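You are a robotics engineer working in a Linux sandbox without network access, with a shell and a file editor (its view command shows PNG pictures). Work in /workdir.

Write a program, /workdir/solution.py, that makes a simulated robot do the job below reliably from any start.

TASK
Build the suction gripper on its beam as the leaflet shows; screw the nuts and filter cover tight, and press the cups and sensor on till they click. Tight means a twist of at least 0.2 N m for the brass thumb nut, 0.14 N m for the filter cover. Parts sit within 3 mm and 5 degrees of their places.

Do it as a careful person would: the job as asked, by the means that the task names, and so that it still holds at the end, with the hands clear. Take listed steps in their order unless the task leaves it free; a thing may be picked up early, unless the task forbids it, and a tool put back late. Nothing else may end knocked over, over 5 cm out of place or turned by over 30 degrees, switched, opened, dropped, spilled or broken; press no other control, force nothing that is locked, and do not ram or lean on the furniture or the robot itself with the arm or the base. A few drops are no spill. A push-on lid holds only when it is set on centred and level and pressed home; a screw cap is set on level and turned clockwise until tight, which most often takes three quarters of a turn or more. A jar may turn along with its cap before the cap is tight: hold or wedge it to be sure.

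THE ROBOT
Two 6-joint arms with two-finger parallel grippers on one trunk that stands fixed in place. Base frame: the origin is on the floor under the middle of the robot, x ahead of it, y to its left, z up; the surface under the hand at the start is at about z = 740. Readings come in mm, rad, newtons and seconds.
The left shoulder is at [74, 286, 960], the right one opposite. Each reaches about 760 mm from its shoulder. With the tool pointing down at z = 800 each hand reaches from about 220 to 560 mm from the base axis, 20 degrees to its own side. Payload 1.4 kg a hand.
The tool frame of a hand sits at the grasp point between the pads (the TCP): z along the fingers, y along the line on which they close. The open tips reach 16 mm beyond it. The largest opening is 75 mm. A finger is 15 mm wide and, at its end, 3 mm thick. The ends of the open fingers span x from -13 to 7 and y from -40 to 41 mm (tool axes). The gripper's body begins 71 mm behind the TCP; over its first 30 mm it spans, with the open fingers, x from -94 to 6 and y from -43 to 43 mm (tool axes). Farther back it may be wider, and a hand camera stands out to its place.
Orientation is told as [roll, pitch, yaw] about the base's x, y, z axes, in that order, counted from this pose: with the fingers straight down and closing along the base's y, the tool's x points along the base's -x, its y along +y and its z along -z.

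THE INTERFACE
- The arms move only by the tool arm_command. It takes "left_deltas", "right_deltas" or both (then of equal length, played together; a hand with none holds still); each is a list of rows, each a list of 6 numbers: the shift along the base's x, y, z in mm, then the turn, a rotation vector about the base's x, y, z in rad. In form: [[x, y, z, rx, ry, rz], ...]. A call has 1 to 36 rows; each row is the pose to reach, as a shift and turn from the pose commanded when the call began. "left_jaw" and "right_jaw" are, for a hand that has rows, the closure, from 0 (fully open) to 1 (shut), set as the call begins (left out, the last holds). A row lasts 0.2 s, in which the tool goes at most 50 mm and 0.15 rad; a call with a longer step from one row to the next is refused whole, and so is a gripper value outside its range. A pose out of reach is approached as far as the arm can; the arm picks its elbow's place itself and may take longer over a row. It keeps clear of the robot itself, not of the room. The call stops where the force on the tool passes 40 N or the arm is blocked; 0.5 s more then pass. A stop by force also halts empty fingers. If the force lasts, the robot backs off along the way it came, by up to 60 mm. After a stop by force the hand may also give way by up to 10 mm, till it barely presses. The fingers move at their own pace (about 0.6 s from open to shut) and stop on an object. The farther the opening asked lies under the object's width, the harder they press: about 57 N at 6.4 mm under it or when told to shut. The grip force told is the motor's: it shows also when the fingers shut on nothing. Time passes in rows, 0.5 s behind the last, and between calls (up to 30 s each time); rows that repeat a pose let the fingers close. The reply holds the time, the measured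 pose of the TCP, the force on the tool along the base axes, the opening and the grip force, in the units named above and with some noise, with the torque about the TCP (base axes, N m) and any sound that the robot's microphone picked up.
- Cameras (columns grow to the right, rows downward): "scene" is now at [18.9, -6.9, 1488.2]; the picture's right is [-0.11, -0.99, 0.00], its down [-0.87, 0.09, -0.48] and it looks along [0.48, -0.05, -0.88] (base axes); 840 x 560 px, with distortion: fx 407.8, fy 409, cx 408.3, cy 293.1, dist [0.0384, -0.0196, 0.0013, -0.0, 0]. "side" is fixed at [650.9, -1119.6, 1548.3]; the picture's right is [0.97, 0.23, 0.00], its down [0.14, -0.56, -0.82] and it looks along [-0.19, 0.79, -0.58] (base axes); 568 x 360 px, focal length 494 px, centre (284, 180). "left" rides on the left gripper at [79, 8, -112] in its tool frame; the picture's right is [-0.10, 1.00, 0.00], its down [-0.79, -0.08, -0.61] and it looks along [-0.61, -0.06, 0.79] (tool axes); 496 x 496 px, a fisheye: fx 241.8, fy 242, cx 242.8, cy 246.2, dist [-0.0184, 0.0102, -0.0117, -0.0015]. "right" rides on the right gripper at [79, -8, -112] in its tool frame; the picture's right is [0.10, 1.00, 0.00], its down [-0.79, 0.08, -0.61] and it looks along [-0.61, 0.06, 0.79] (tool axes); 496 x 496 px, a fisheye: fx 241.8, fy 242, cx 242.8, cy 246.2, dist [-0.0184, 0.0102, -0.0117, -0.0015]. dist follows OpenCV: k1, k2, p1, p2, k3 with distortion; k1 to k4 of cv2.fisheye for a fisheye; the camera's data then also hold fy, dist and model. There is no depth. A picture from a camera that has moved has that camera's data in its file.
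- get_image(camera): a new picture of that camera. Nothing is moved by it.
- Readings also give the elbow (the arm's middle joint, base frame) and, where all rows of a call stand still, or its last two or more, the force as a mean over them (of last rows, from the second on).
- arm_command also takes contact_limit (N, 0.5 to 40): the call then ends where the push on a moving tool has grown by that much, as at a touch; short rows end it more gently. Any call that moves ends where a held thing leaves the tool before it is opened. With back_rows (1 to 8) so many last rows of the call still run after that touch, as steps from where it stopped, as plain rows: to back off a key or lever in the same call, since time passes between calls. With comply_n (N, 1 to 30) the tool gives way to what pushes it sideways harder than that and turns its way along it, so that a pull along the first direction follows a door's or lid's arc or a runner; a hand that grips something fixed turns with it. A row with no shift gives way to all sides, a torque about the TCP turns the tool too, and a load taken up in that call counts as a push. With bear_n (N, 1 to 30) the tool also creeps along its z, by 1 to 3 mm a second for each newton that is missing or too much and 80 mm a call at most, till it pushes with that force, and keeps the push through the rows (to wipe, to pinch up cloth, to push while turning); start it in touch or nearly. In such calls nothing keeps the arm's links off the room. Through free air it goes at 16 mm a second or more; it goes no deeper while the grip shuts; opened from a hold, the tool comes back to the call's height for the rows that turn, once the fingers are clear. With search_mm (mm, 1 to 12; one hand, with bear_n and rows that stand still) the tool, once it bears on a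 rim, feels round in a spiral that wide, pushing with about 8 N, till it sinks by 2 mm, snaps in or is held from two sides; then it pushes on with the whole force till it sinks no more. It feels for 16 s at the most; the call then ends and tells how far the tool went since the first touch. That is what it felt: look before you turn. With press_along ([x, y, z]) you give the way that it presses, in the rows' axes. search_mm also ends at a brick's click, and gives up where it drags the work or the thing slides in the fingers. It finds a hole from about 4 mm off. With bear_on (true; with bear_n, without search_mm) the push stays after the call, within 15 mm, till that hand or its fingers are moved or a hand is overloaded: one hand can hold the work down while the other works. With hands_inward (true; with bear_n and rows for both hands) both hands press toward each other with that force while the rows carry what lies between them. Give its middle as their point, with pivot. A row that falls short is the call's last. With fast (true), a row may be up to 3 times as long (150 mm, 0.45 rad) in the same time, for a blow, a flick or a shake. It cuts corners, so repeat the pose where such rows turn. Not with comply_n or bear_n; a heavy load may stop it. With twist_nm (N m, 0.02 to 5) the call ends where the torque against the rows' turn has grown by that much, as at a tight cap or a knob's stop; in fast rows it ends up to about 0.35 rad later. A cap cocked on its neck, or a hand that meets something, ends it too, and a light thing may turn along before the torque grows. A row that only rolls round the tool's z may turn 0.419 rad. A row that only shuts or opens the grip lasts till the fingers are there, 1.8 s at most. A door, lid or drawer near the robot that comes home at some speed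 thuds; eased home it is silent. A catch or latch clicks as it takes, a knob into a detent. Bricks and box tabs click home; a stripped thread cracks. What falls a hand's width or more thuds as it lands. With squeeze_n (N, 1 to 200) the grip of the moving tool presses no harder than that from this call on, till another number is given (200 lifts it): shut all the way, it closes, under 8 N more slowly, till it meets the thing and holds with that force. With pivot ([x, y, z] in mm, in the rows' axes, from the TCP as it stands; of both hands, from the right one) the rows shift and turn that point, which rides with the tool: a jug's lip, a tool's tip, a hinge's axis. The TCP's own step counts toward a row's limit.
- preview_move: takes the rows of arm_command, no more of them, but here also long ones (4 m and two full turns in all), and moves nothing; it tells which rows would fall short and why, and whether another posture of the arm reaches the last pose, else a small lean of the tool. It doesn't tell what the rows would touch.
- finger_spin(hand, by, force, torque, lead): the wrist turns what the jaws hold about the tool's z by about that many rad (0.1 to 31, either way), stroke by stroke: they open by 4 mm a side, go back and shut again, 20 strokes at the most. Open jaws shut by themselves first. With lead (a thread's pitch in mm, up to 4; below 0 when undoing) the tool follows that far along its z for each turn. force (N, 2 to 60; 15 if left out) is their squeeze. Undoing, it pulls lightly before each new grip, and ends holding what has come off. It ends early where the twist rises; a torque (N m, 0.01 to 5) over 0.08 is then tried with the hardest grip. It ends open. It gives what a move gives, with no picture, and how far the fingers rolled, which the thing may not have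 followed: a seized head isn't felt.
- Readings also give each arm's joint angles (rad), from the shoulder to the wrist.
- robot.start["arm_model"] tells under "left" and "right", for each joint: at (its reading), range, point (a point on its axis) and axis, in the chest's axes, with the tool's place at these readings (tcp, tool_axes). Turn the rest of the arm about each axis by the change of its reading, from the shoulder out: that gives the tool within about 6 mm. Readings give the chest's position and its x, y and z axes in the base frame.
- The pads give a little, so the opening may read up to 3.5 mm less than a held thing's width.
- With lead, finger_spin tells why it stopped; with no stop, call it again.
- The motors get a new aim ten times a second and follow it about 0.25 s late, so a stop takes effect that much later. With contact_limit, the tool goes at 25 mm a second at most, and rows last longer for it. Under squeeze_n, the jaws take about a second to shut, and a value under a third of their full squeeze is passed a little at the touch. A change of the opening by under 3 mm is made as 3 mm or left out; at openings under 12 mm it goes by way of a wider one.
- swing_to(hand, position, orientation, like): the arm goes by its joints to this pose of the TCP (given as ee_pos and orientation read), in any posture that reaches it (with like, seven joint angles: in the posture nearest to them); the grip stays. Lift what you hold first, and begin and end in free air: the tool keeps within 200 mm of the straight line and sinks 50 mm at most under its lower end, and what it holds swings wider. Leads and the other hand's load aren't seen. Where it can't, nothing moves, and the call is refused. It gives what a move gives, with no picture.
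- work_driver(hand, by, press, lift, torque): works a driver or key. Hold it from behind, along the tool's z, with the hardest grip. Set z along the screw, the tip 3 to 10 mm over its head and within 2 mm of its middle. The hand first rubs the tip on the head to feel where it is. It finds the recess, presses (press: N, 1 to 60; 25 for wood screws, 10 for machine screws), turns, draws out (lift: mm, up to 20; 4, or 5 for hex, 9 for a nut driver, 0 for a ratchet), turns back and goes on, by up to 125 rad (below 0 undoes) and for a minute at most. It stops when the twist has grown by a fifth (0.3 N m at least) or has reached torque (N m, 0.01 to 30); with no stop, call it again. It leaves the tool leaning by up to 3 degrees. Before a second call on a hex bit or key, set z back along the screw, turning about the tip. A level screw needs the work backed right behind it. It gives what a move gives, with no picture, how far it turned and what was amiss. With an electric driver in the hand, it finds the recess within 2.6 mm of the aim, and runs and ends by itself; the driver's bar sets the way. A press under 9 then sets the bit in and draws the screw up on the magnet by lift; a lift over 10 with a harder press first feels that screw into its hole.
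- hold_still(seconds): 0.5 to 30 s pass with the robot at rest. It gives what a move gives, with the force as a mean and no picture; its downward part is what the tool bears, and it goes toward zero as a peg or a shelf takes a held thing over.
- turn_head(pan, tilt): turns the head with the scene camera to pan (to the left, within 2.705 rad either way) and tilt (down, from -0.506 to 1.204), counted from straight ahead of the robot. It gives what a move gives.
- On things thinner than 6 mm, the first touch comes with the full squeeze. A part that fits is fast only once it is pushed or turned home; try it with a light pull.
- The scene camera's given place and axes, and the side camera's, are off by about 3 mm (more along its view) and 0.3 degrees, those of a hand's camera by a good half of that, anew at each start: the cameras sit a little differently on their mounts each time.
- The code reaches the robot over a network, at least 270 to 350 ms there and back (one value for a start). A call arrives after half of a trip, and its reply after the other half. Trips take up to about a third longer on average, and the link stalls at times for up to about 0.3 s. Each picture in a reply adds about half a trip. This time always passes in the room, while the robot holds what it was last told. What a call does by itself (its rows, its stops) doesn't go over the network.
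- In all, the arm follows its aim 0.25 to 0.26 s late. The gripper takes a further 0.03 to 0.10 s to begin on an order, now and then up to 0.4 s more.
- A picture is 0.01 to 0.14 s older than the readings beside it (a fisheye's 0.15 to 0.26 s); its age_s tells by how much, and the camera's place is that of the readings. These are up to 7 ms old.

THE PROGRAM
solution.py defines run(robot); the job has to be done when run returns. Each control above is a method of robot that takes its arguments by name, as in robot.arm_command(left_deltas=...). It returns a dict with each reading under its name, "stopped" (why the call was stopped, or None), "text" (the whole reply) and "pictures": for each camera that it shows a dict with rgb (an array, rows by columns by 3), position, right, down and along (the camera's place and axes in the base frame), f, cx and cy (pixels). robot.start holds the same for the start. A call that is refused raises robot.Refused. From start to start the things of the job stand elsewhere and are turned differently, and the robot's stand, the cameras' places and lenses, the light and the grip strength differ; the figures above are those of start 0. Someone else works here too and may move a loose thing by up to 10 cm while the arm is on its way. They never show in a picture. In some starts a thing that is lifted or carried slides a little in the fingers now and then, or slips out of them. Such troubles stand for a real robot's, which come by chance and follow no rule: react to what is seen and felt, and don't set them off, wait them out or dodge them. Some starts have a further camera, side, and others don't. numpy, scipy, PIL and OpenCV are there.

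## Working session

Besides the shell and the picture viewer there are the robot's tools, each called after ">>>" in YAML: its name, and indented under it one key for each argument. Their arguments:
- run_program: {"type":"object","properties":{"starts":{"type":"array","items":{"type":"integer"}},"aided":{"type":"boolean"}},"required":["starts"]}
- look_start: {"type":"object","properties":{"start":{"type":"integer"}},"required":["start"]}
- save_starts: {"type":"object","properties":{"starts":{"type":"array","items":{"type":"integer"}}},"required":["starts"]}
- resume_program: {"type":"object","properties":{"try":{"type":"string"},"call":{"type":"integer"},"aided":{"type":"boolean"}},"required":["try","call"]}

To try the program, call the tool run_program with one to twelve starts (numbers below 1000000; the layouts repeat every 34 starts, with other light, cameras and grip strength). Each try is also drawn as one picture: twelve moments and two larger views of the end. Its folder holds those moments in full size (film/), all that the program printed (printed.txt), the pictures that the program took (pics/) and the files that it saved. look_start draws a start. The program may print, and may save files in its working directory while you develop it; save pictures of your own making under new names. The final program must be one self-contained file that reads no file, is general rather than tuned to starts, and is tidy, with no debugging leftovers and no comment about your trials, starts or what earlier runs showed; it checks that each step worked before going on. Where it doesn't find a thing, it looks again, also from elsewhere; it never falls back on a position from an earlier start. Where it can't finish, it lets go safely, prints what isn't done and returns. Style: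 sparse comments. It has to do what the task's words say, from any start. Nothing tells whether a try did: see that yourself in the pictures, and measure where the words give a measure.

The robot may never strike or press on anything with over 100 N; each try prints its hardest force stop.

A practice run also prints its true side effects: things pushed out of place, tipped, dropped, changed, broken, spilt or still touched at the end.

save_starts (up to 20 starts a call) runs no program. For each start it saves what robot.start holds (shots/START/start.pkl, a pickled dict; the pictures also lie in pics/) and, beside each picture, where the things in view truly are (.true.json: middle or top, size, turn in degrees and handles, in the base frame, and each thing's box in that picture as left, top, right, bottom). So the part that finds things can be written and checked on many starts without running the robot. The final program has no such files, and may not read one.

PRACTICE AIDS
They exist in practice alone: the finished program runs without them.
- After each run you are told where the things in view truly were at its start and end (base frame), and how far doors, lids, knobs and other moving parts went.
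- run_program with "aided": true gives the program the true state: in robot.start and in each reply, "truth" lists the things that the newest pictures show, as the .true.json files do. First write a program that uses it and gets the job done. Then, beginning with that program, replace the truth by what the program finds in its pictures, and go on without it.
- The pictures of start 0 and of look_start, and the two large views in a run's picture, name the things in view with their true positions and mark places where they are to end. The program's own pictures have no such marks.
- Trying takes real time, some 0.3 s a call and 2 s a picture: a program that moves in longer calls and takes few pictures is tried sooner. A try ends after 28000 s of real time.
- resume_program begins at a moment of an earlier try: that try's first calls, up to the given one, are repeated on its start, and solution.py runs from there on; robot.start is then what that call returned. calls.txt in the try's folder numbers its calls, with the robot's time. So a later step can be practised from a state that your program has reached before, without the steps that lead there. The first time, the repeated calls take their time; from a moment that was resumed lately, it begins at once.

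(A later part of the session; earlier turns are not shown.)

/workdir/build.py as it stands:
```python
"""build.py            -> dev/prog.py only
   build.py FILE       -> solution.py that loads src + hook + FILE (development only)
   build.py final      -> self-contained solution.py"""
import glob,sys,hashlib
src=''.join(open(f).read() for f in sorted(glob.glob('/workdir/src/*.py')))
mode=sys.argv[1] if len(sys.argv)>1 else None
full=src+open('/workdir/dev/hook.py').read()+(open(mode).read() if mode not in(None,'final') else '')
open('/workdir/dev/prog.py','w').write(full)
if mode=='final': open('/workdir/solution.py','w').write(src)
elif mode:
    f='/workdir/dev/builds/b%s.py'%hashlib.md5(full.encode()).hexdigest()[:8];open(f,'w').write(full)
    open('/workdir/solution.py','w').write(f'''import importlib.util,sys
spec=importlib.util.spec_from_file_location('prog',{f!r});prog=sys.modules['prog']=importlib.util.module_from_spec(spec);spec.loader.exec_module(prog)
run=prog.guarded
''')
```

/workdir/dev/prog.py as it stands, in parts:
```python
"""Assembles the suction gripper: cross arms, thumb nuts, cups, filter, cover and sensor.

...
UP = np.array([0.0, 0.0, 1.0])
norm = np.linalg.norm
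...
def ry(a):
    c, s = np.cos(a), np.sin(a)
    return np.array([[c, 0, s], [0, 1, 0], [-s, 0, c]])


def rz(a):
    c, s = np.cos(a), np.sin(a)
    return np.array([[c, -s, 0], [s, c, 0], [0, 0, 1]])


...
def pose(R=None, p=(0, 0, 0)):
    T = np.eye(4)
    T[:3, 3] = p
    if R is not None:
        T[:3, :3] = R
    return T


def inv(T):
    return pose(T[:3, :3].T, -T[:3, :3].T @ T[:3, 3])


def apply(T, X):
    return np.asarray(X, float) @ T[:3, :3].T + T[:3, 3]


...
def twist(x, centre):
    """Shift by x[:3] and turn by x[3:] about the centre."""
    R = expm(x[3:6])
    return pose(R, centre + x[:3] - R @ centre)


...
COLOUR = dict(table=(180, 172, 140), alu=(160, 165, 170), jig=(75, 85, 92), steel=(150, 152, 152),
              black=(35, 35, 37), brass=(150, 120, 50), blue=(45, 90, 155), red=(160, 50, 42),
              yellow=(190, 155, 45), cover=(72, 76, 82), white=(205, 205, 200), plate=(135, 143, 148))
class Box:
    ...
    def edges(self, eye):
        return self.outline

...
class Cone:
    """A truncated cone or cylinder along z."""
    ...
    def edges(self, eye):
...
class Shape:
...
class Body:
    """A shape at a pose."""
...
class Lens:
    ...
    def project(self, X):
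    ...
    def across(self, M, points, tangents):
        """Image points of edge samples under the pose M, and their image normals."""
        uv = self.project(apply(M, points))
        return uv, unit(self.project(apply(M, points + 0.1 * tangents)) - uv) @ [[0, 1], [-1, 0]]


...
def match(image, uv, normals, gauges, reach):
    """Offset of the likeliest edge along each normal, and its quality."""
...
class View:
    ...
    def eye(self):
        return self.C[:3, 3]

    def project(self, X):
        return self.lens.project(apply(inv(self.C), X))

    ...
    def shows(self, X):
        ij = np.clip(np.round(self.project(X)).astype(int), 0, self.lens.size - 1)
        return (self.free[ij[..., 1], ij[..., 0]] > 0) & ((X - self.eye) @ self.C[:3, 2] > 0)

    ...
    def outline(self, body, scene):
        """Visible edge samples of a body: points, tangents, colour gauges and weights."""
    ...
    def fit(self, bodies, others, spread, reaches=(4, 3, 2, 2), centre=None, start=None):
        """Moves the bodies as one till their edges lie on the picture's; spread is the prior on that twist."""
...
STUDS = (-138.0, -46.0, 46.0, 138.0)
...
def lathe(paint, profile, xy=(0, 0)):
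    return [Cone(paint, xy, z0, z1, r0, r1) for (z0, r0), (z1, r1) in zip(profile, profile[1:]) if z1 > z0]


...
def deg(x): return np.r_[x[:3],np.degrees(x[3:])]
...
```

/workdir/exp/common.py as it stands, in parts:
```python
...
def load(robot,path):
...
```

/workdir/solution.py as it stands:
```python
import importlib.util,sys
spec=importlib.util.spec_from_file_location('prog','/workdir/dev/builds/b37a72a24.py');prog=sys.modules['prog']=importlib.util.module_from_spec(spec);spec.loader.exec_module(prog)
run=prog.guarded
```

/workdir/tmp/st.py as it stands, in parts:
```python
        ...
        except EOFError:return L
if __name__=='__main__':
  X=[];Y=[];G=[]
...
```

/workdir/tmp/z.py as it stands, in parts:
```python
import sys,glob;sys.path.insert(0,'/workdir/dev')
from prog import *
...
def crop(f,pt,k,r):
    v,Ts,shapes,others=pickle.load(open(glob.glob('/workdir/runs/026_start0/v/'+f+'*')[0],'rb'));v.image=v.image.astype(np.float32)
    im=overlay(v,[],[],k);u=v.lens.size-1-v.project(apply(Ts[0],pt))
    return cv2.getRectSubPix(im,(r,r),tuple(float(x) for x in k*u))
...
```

View /workdir/tmp/a.png

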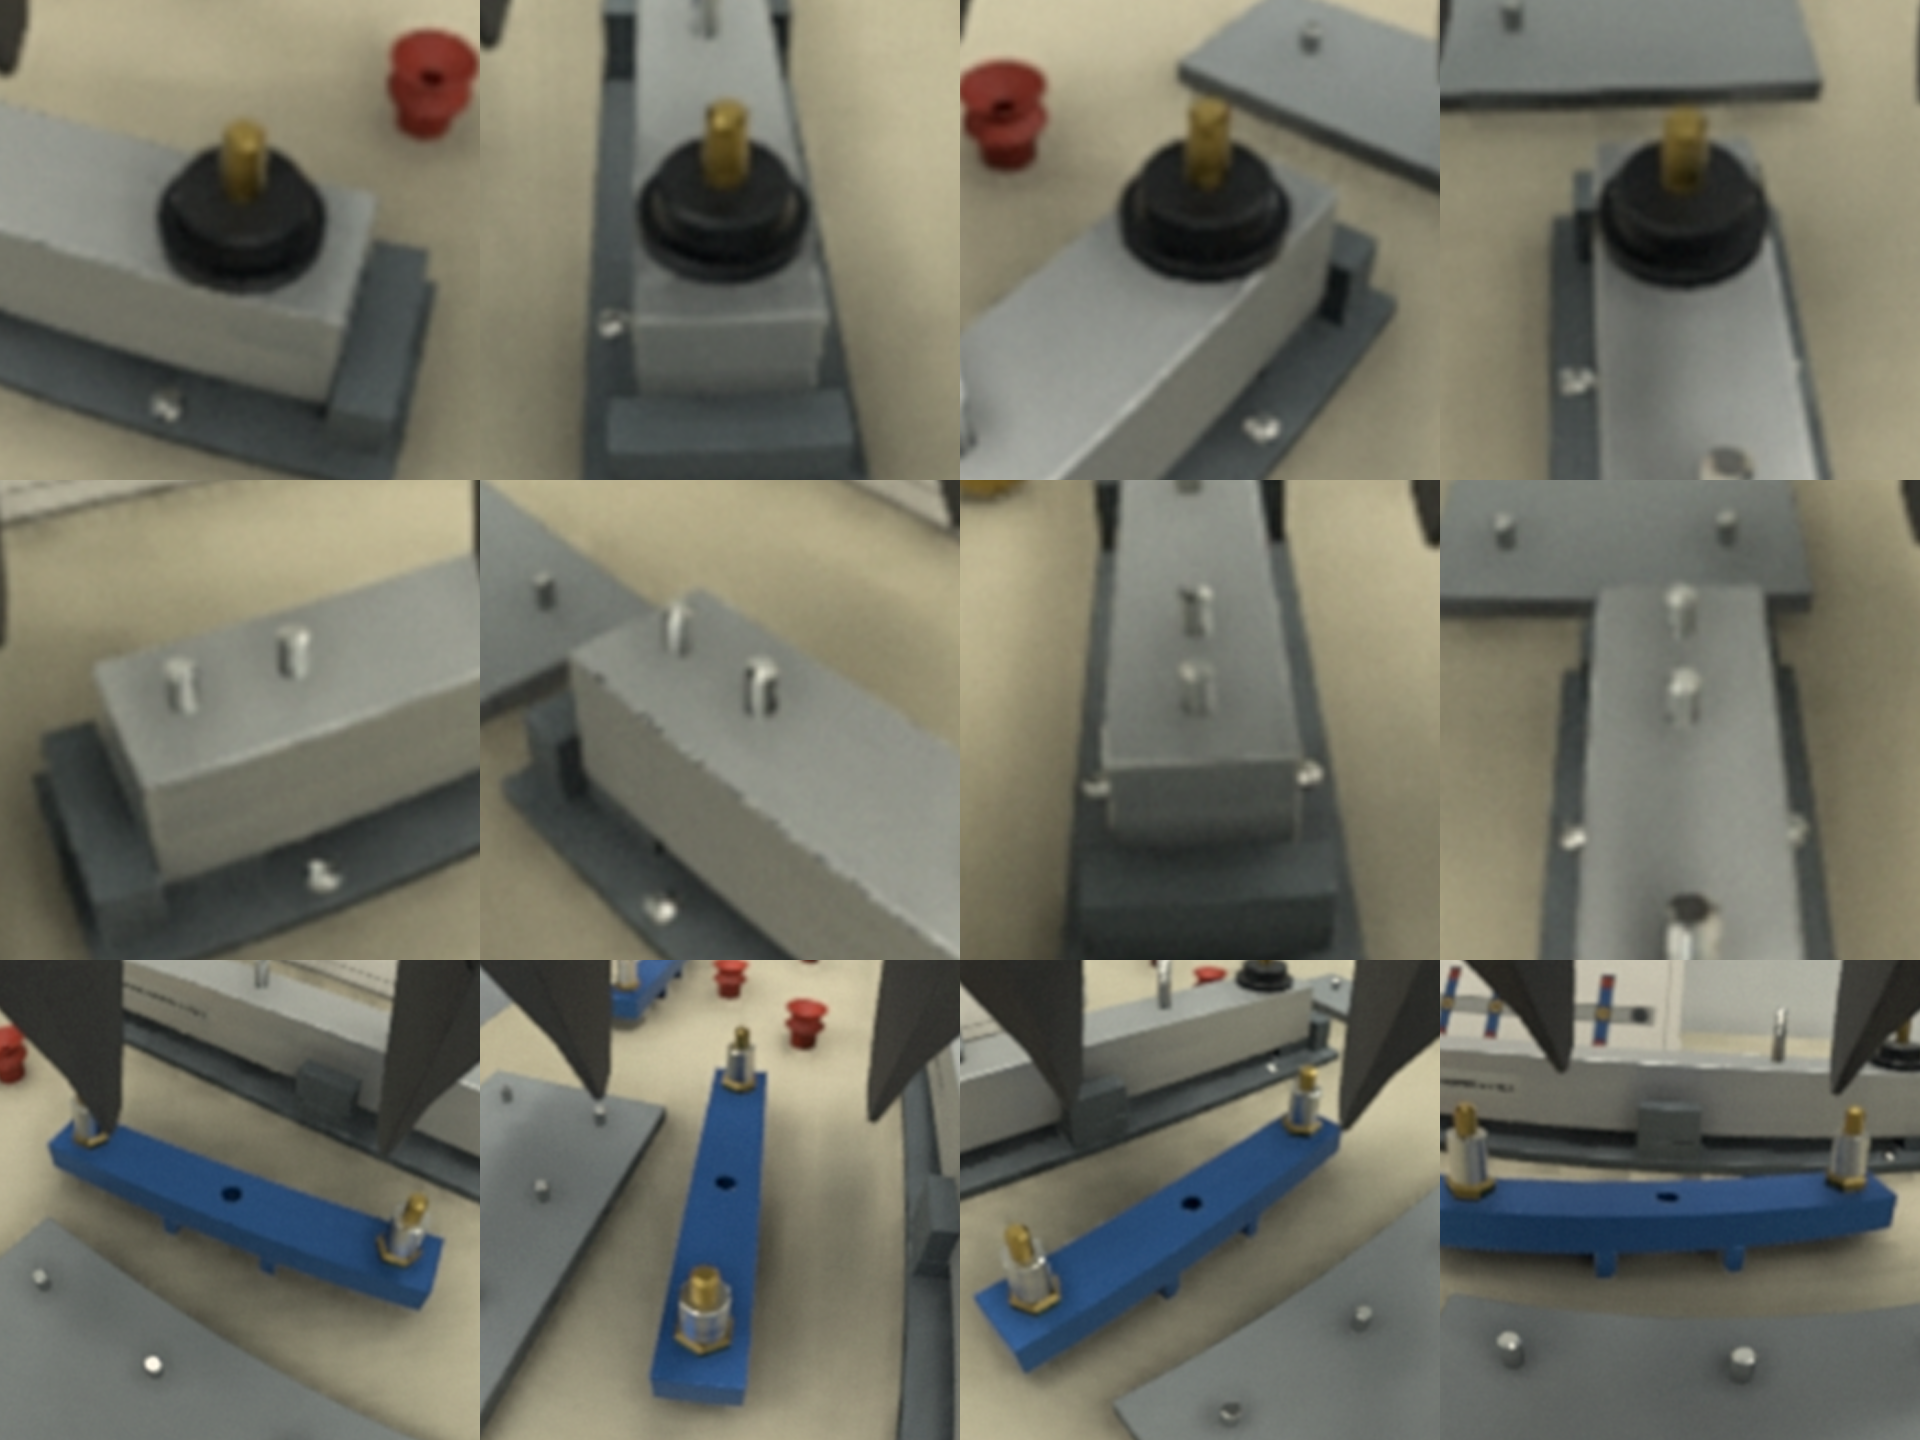

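```bash
cd /workdir && cat > dev/refine.py <<'E'
"""joint refinement of shape parameters, body poses and camera poses"""
import sys,glob;sys.path.insert(0,'/workdir/dev')
from prog import *
COLOUR['lens']=(60,25,25)
PAR=dict(
 beam=dict(top=44,bot=14,L=220,W=15,bw=26,bl=236,bh=6,ew=20,e0=221,e1=232,eh=24,s0=15.3,s1=25.3,sy0=80.4,sy1=104.4,sh=28.5,fy=-198,fr=14.3,fz=48,tr=11,tz=54.5,pr=3.3,pz=68,pt=69.5,pr1=2),
 arm=dict(W=11,L=70,z0=9,z1=21,l0=16,l1=21,ny=56,hr=7,hz=23.5,sz=38,nr=2.9,nz=45.5,nt=47,nr1=1.6,hole=3.3),
 nut=dict(cr=6,cz=5,r=12.4,h=14,hole=3.1),
 cup=dict(r0=7,z1=8,z2=11.5,r2=10.3,z3=15.5,r3=7.5,h=22.5,r4=11),
 filter=dict(r=7.9,h=22),
 cover=dict(r0=15,z1=12,r1=14,z2=34,h=36,r2=12.5),
 sensor=dict(T=10,L=17,H=36,lr=5,ly=8,hr=2.6,hy=10))
FIX={'beam.W'}
def build(kind,p):
    g=type('P',(),p)
    if kind=='beam':
        S=[Box("alu",(-g.W,g.W),(-g.L,g.L),(g.bot,g.top)),Box("jig",(-g.bw,g.bw),(-g.bl,g.bl),(0,g.bh))]
        for s in(-1,1):
            S.append(Box("jig",(-g.ew,g.ew),(s*g.e0,s*g.e1),(g.bh,g.eh)));S+=[Box("jig",(u*g.s0,u*g.s1),(s*g.sy0,s*g.sy1),(g.bh,g.sh)) for u in(-1,1)]
            S.append(Cone("steel",(0,198+10*s),g.top,53.5,2.5))
        S+=[Cone("steel",(0,y),g.top,68.5,3) for y in STUDS]
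        S+=lathe("black",[(g.top,g.fr),(g.fz,g.fr),(g.fz,g.tr),(g.tz,g.tr)],(0,g.fy))+lathe("brass",[(g.tz,g.pr),(g.pz,g.pr),(g.pt,g.pr1)],(0,g.fy))
    if kind=='arm':
        S=[Box("blue",(-g.W,g.W),(-g.L,g.L),(g.z0,g.z1)),Cone('black',(0,0),g.z1,g.z1+.05,g.hole)]
        for s in(-1,1):
            xy=(0,s*g.ny);S+=[Box("blue",(-g.W,g.W),(s*g.l0,s*g.l1),(0,g.z0)),Cone("brass",xy,g.z1,g.hz,g.hr),Cone("steel",xy,g.hz,g.sz,5.5)]+lathe("brass",[(g.sz,g.nr),(g.nz,g.nr),(g.nt,g.nr1)],xy)
    if kind=='nut': S=lathe("brass",[(0,g.cr),(g.cz,g.cr),(g.cz,g.r),(g.h,g.r)])+[Cone("black",(0,0),g.h,g.h+.05,g.hole)]
    if kind=='cup': S=lathe("red",[(0,g.r0),(g.z1,g.r0),(g.z2,g.r2),(g.z3,g.r3),(g.h,g.r4)])
    if kind=='filter': S=lathe("white",[(0,g.r),(g.h,g.r)])
    if kind=='cover': S=lathe("cover",[(0,g.r0),(g.z1,g.r0),(g.z1,g.r1),(g.z2,g.r1),(g.h,g.r2)])
    if kind=='sensor': S=[Box("yellow",(-g.T,g.T),(-g.L,g.L),(0,g.H))]+[Cone('lens',(0,s*g.ly),g.H,g.H+.5,g.lr) for s in(-1,1)]+[Cone('black',(0,s*g.hy),-.05,0,g.hr) for s in(-1,1)]
    return Shape(S)
KIND={'cross arm':'arm'}
def outline_idx(v,body,scene):
    P,G=body.shape.edges(apply(inv(body.T),v.eye));Pw=apply(body.T,P)
    Q,_,g,w=v.outline(body,scene)
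    from scipy.spatial import cKDTree
    return (cKDTree(Pw).query(Q)[1] if len(Q) else []),Q,_,g,w
if __name__=='__main__':
    run='026_start0';j,_=pickle.load(open(f'/workdir/runs/{run}/ck19.pkl','rb'))
    views=[];extra={}
    for f in sorted(glob.glob(f'/workdir/runs/{run}/v/*.pkl')):
        v,Ts,sh,o=pickle.load(open(f,'rb'));v.image=v.image.astype(np.float32);v.name=f.split('/')[-1][:-4];views.append(v)
        for k in('cover','sensor'):
            if k in v.name: extra[k]=Ts[0]
    bodies=[j.beam]+j.parts;j.beam.kind='beam'
    for b in j.parts: b.kind=KIND.get(b.kind,b.kind)
    for k,T in extra.items(): b=Body(None,T);b.kind=k;bodies.append(b)
    for b in bodies: b.shape=build(b.kind,PAR[b.kind])
    sensor=bodies[-1];v=[v for v in views if 'sensor_0' in v.name][0];best=None
    for yaw in np.arange(0,6.28,.2):
        c=Body(sensor.shape,pose(rz(yaw),sensor.p+UP*10)@pose(ry(np.pi/2),(-18,0,0)));f=v.fit([c],[],[10,10,.1,1e-4,1e-4,.2],(12,8,5,3,2,2))
        if best is None or f.score>best[0]: best=f.score,f.D@c.T
    sensor.T=best[1];print('sensor',best[0])
    for b in bodies[1:]:
        vs=sorted([v for v in views if v.shows(b.p+UP*10)],key=lambda v:norm(v.eye-b.p))[:3]
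        for v in vs:
            f=v.fit([b],[o for o in bodies if o is not b],[6,6,.01,1e-4,1e-4,.05 if b.kind in('arm','sensor') else 1e-4],(10,6,4,3,2));b.T=f.D@b.T
    names=[(k,n) for k in PAR for n in PAR[k]];P0={k:dict(p) for k,p in PAR.items()}
    NP,NB,NV=len(names),len(bodies),len(views);N=NP+3*NB+6*NV
    xv=np.zeros((NV,6));C0=[v.C for v in views]
    for it,reach in enumerate((4,3,3,2,2,2,2,2)):
        H=np.zeros((N,N));g=np.zeros(N);sc={}
        pert={(k,n):build(k,{**PAR[k],n:PAR[k][n]+1e-4}) for k,n in names}
        for iv,v in enumerate(views):
            W=inv(v.C)
            for ib,b in enumerate(bodies):
                if b.kind!='beam' and norm(b.p-v.eye)>330: continue
                idx,P,G,gg,w=outline_idx(v,b,bodies)
                if len(P)<8: continue
                uv,n=v.lens.across(W,P,G);d,q=match(v.image,uv,n,gg,reach)
                D=lambda X:((v.project(X)-uv)*n).sum(1)
                cols,Jc=[],[];eye=apply(inv(b.T),v.eye);n0=len(b.shape.edges(eye)[0])
                for ip,(k,nm) in enumerate(names):
                    if k!=b.kind: continue
                    X=pert[k,nm].edges(eye)[0]
                    if len(X)!=n0: continue
                    col=D(apply(b.T,X[idx]))/1e-4;col[abs(col)>20]=0;cols.append(ip);Jc.append(col)
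                for i,e in enumerate(np.eye(6)[[0,1,5]]): cols.append(NP+3*ib+i);Jc.append(D(apply(twist(e*1e-5,b.p),P))/1e-5)
                for i,e in enumerate(np.eye(6)): cols.append(NP+3*NB+6*iv+i);Jc.append(D(apply(twist(-e*1e-5,v.eye),P))/1e-5)
                Jc=np.array(Jc).T;ww=q*w/(1+(d/max(.35*reach,.5))**2)**2/1.6**2
                H[np.ix_(cols,cols)]+=(Jc.T*ww)@Jc;g[cols]+=(Jc.T*ww)@d
                s=sc.setdefault(b.kind,[0,0]);s[0]+=w@(q*np.exp(-.5*(d/.7)**2));s[1]+=w.sum()
        sig=np.r_[[.01 if f'{k}.{n}' in FIX else 1.5 for k,n in names],np.tile([5,5,.05],NB),np.tile([1.5]*3+[.005]*3,NV)]
        x0=np.r_[[PAR[k][n]-P0[k][n] for k,n in names],np.zeros(3*NB),xv.ravel()]
        A=H+np.diag(sig**-2.);dx=np.linalg.solve(A,g-x0/sig**2)*1.2
        for (k,n),u in zip(names,dx): PAR[k][n]+=u
        shapes={k:build(k,PAR[k]) for k in PAR}
        for ib,b in enumerate(bodies): u=dx[NP+3*ib:][:3];b.T=twist(np.r_[u[:2],0,0,0,u[2]],b.p)@b.T;b.shape=shapes[b.kind]
        xv+=dx[NP+3*NB:].reshape(-1,6)
        for v,C,u in zip(views,C0,xv): v.C=twist(u,C[:3,3])@C
        print(it,{k:round(s[0]/s[1],3) for k,s in sc.items()},flush=True)
    sd=np.sqrt(np.diag(np.linalg.inv(A)))
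    for k in PAR: print(k,', '.join(f'{n}={PAR[k][n]:.2f}({s:.2f})' for (kk,n),s in zip(names,sd) if kk==k))
    print('view shifts mean',deg(xv.mean(0)),'sd',deg(xv.std(0)))
    pickle.dump((views,bodies,PAR),open('/workdir/tmp/refined.pkl','wb'))
E
time python3 dev/refine.py
```

```text
sensor 0.29543431288132754
0 {'beam': np.float64(0.649), 'arm': np.float64(0.197), 'cup': np.float64(0.28), 'cover': np.float64(0.319), 'sensor': np.float64(0.12), 'filter': np.float64(0.48), 'nut': np.float64(0.148)}
1 {'beam': np.float64(0.743), 'arm': np.float64(0.314), 'cup': np.float64(0.439), 'cover': np.float64(0.479), 'sensor': np.float64(0.208), 'filter': np.float64(0.716), 'nut': np.float64(0.222)}
2 {'beam': np.float64(0.75), 'arm': np.float64(0.356), 'cup': np.float64(0.498), 'cover': np.float64(0.566), 'sensor': np.float64(0.318), 'filter': np.float64(0.743), 'nut': np.float64(0.255)}
3 {'beam': np.float64(0.753), 'arm': np.float64(0.4), 'cup': np.float64(0.545), 'cover': np.float64(0.664), 'sensor': np.float64(0.382), 'filter': np.float64(0.77), 'nut': np.float64(0.306)}
4 {'beam': np.float64(0.754), 'arm': np.float64(0.42), 'cup': np.float64(0.558), 'cover': np.float64(0.708), 'sensor': np.float64(0.391), 'filter': np.float64(0.767), 'nut': np.float64(0.344)}
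5 {'beam': np.float64(0.756), 'arm': np.float64(0.432), 'cup': np.float64(0.575), 'cover': np.float64(0.741), 'sensor': np.float64(0.392), 'filter': np.float64(0.768), 'nut': np.float64(0.383)}
6 {'beam': np.float64(0.758), 'arm': np.float64(0.442), 'cup': np.float64(0.602), 'cover': np.float64(0.754), 'sensor': np.float64(0.393), 'filter': np.float64(0.772), 'nut': np.float64(0.419)}
7 {'beam': np.float64(0.758), 'arm': np.float64(0.449), 'cup': np.float64(0.632), 'cover': np.float64(0.758), 'sensor': np.float64(0.391), 'filter': np.float64(0.773), 'nut': np.float64(0.452)}
beam top=42.95(0.08), bot=13.51(0.09), L=220.04(0.22), W=15.00(0.01), bw=26.10(0.06), bl=236.22(0.22), bh=4.55(0.07), ew=19.86(0.14), e0=221.31(0.31), e1=232.21(0.23), eh=22.95(0.14), s0=15.55(0.19), s1=25.12(0.10), sy0=79.94(0.31), sy1=104.38(0.26), sh=27.11(0.14), fy=-198.33(0.21), fr=14.25(0.10), fz=47.65(0.29), tr=11.18(0.16), tz=53.84(0.21), pr=3.25(0.08), pz=67.51(0.22), pt=68.40(0.40), pr1=2.50(0.51)
arm W=10.93(0.04), L=70.07(0.12), z0=9.13(0.14), z1=20.98(0.10), l0=16.19(0.38), l1=20.89(0.29), ny=56.46(0.11), hr=6.42(0.08), hz=23.84(0.51), sz=38.13(1.35), nr=2.85(0.08), nz=44.80(0.49), nt=46.59(0.16), nr1=2.69(0.11), hole=2.94(0.10)
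nut cr=5.61(0.56), cz=5.80(0.30), r=12.69(0.08), h=14.21(0.18), hole=2.83(0.15)
cup r0=7.04(0.08), z1=7.69(0.32), z2=11.94(0.11), r2=10.75(0.05), z3=15.57(0.31), r3=7.14(0.35), h=22.32(0.10), r4=11.41(0.05)
filter r=8.02(0.10), h=20.98(0.25)
cover r0=15.65(0.09), z1=12.32(0.88), r1=14.79(0.07), z2=33.19(0.22), h=35.20(0.45), r2=12.93(0.51)
sensor T=8.53(0.13), L=16.38(0.25), H=33.65(0.18), lr=4.97(1.20), ly=7.96(1.23), hr=2.60(1.50), hy=10.00(1.50)
view shifts mean [-0.   -0.   -1.06 -0.01 -0.31 -0.07] sd [1.09 1.26 0.66 0.12 0.17 0.13]
real	0m36.709s
user	0m36.211s
sys	0m0.415s
```

```bash
cd /workdir; ls; wc -l src/*.py exp/*.py dev/*.py build.py; nproc; free -g
```

```text
build.py
dev
exp
pics
runs
shots
solution.py
src
start0
tmp
   172 src/00_geom.py
   331 src/10_vision.py
    45 src/20_models.py
   326 src/30_arm.py
   142 exp/common.py
    23 exp/e1.py
    15 exp/e10.py
    24 exp/e11.py
    19 exp/e12.py
    24 exp/e13.py
    14 exp/e2.py
    22 exp/e3.py
    23 exp/e4.py
    29 exp/e5.py
    17 exp/e6.py
    16 exp/e7.py
    16 exp/e8.py
    28 exp/e9.py
    63 dev/ba.py
    20 dev/cam.py
    35 dev/ex.py
    39 dev/hook.py
    53 dev/kin.py
   855 dev/lib.py
    31 dev/loc.py
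    43 dev/mock.py
    34 dev/mod.py
    15 dev/plot.py
   937 dev/prog.py
    96 dev/refine.py
    18 dev/show.py
    14 dev/sv.py
   227 dev/vis.py
    15 build.py
  3781 total
2
               total        used        free      shared  buff/cache   available
Mem:               3           0           3           0           0           3
Swap:              0           0           0
```

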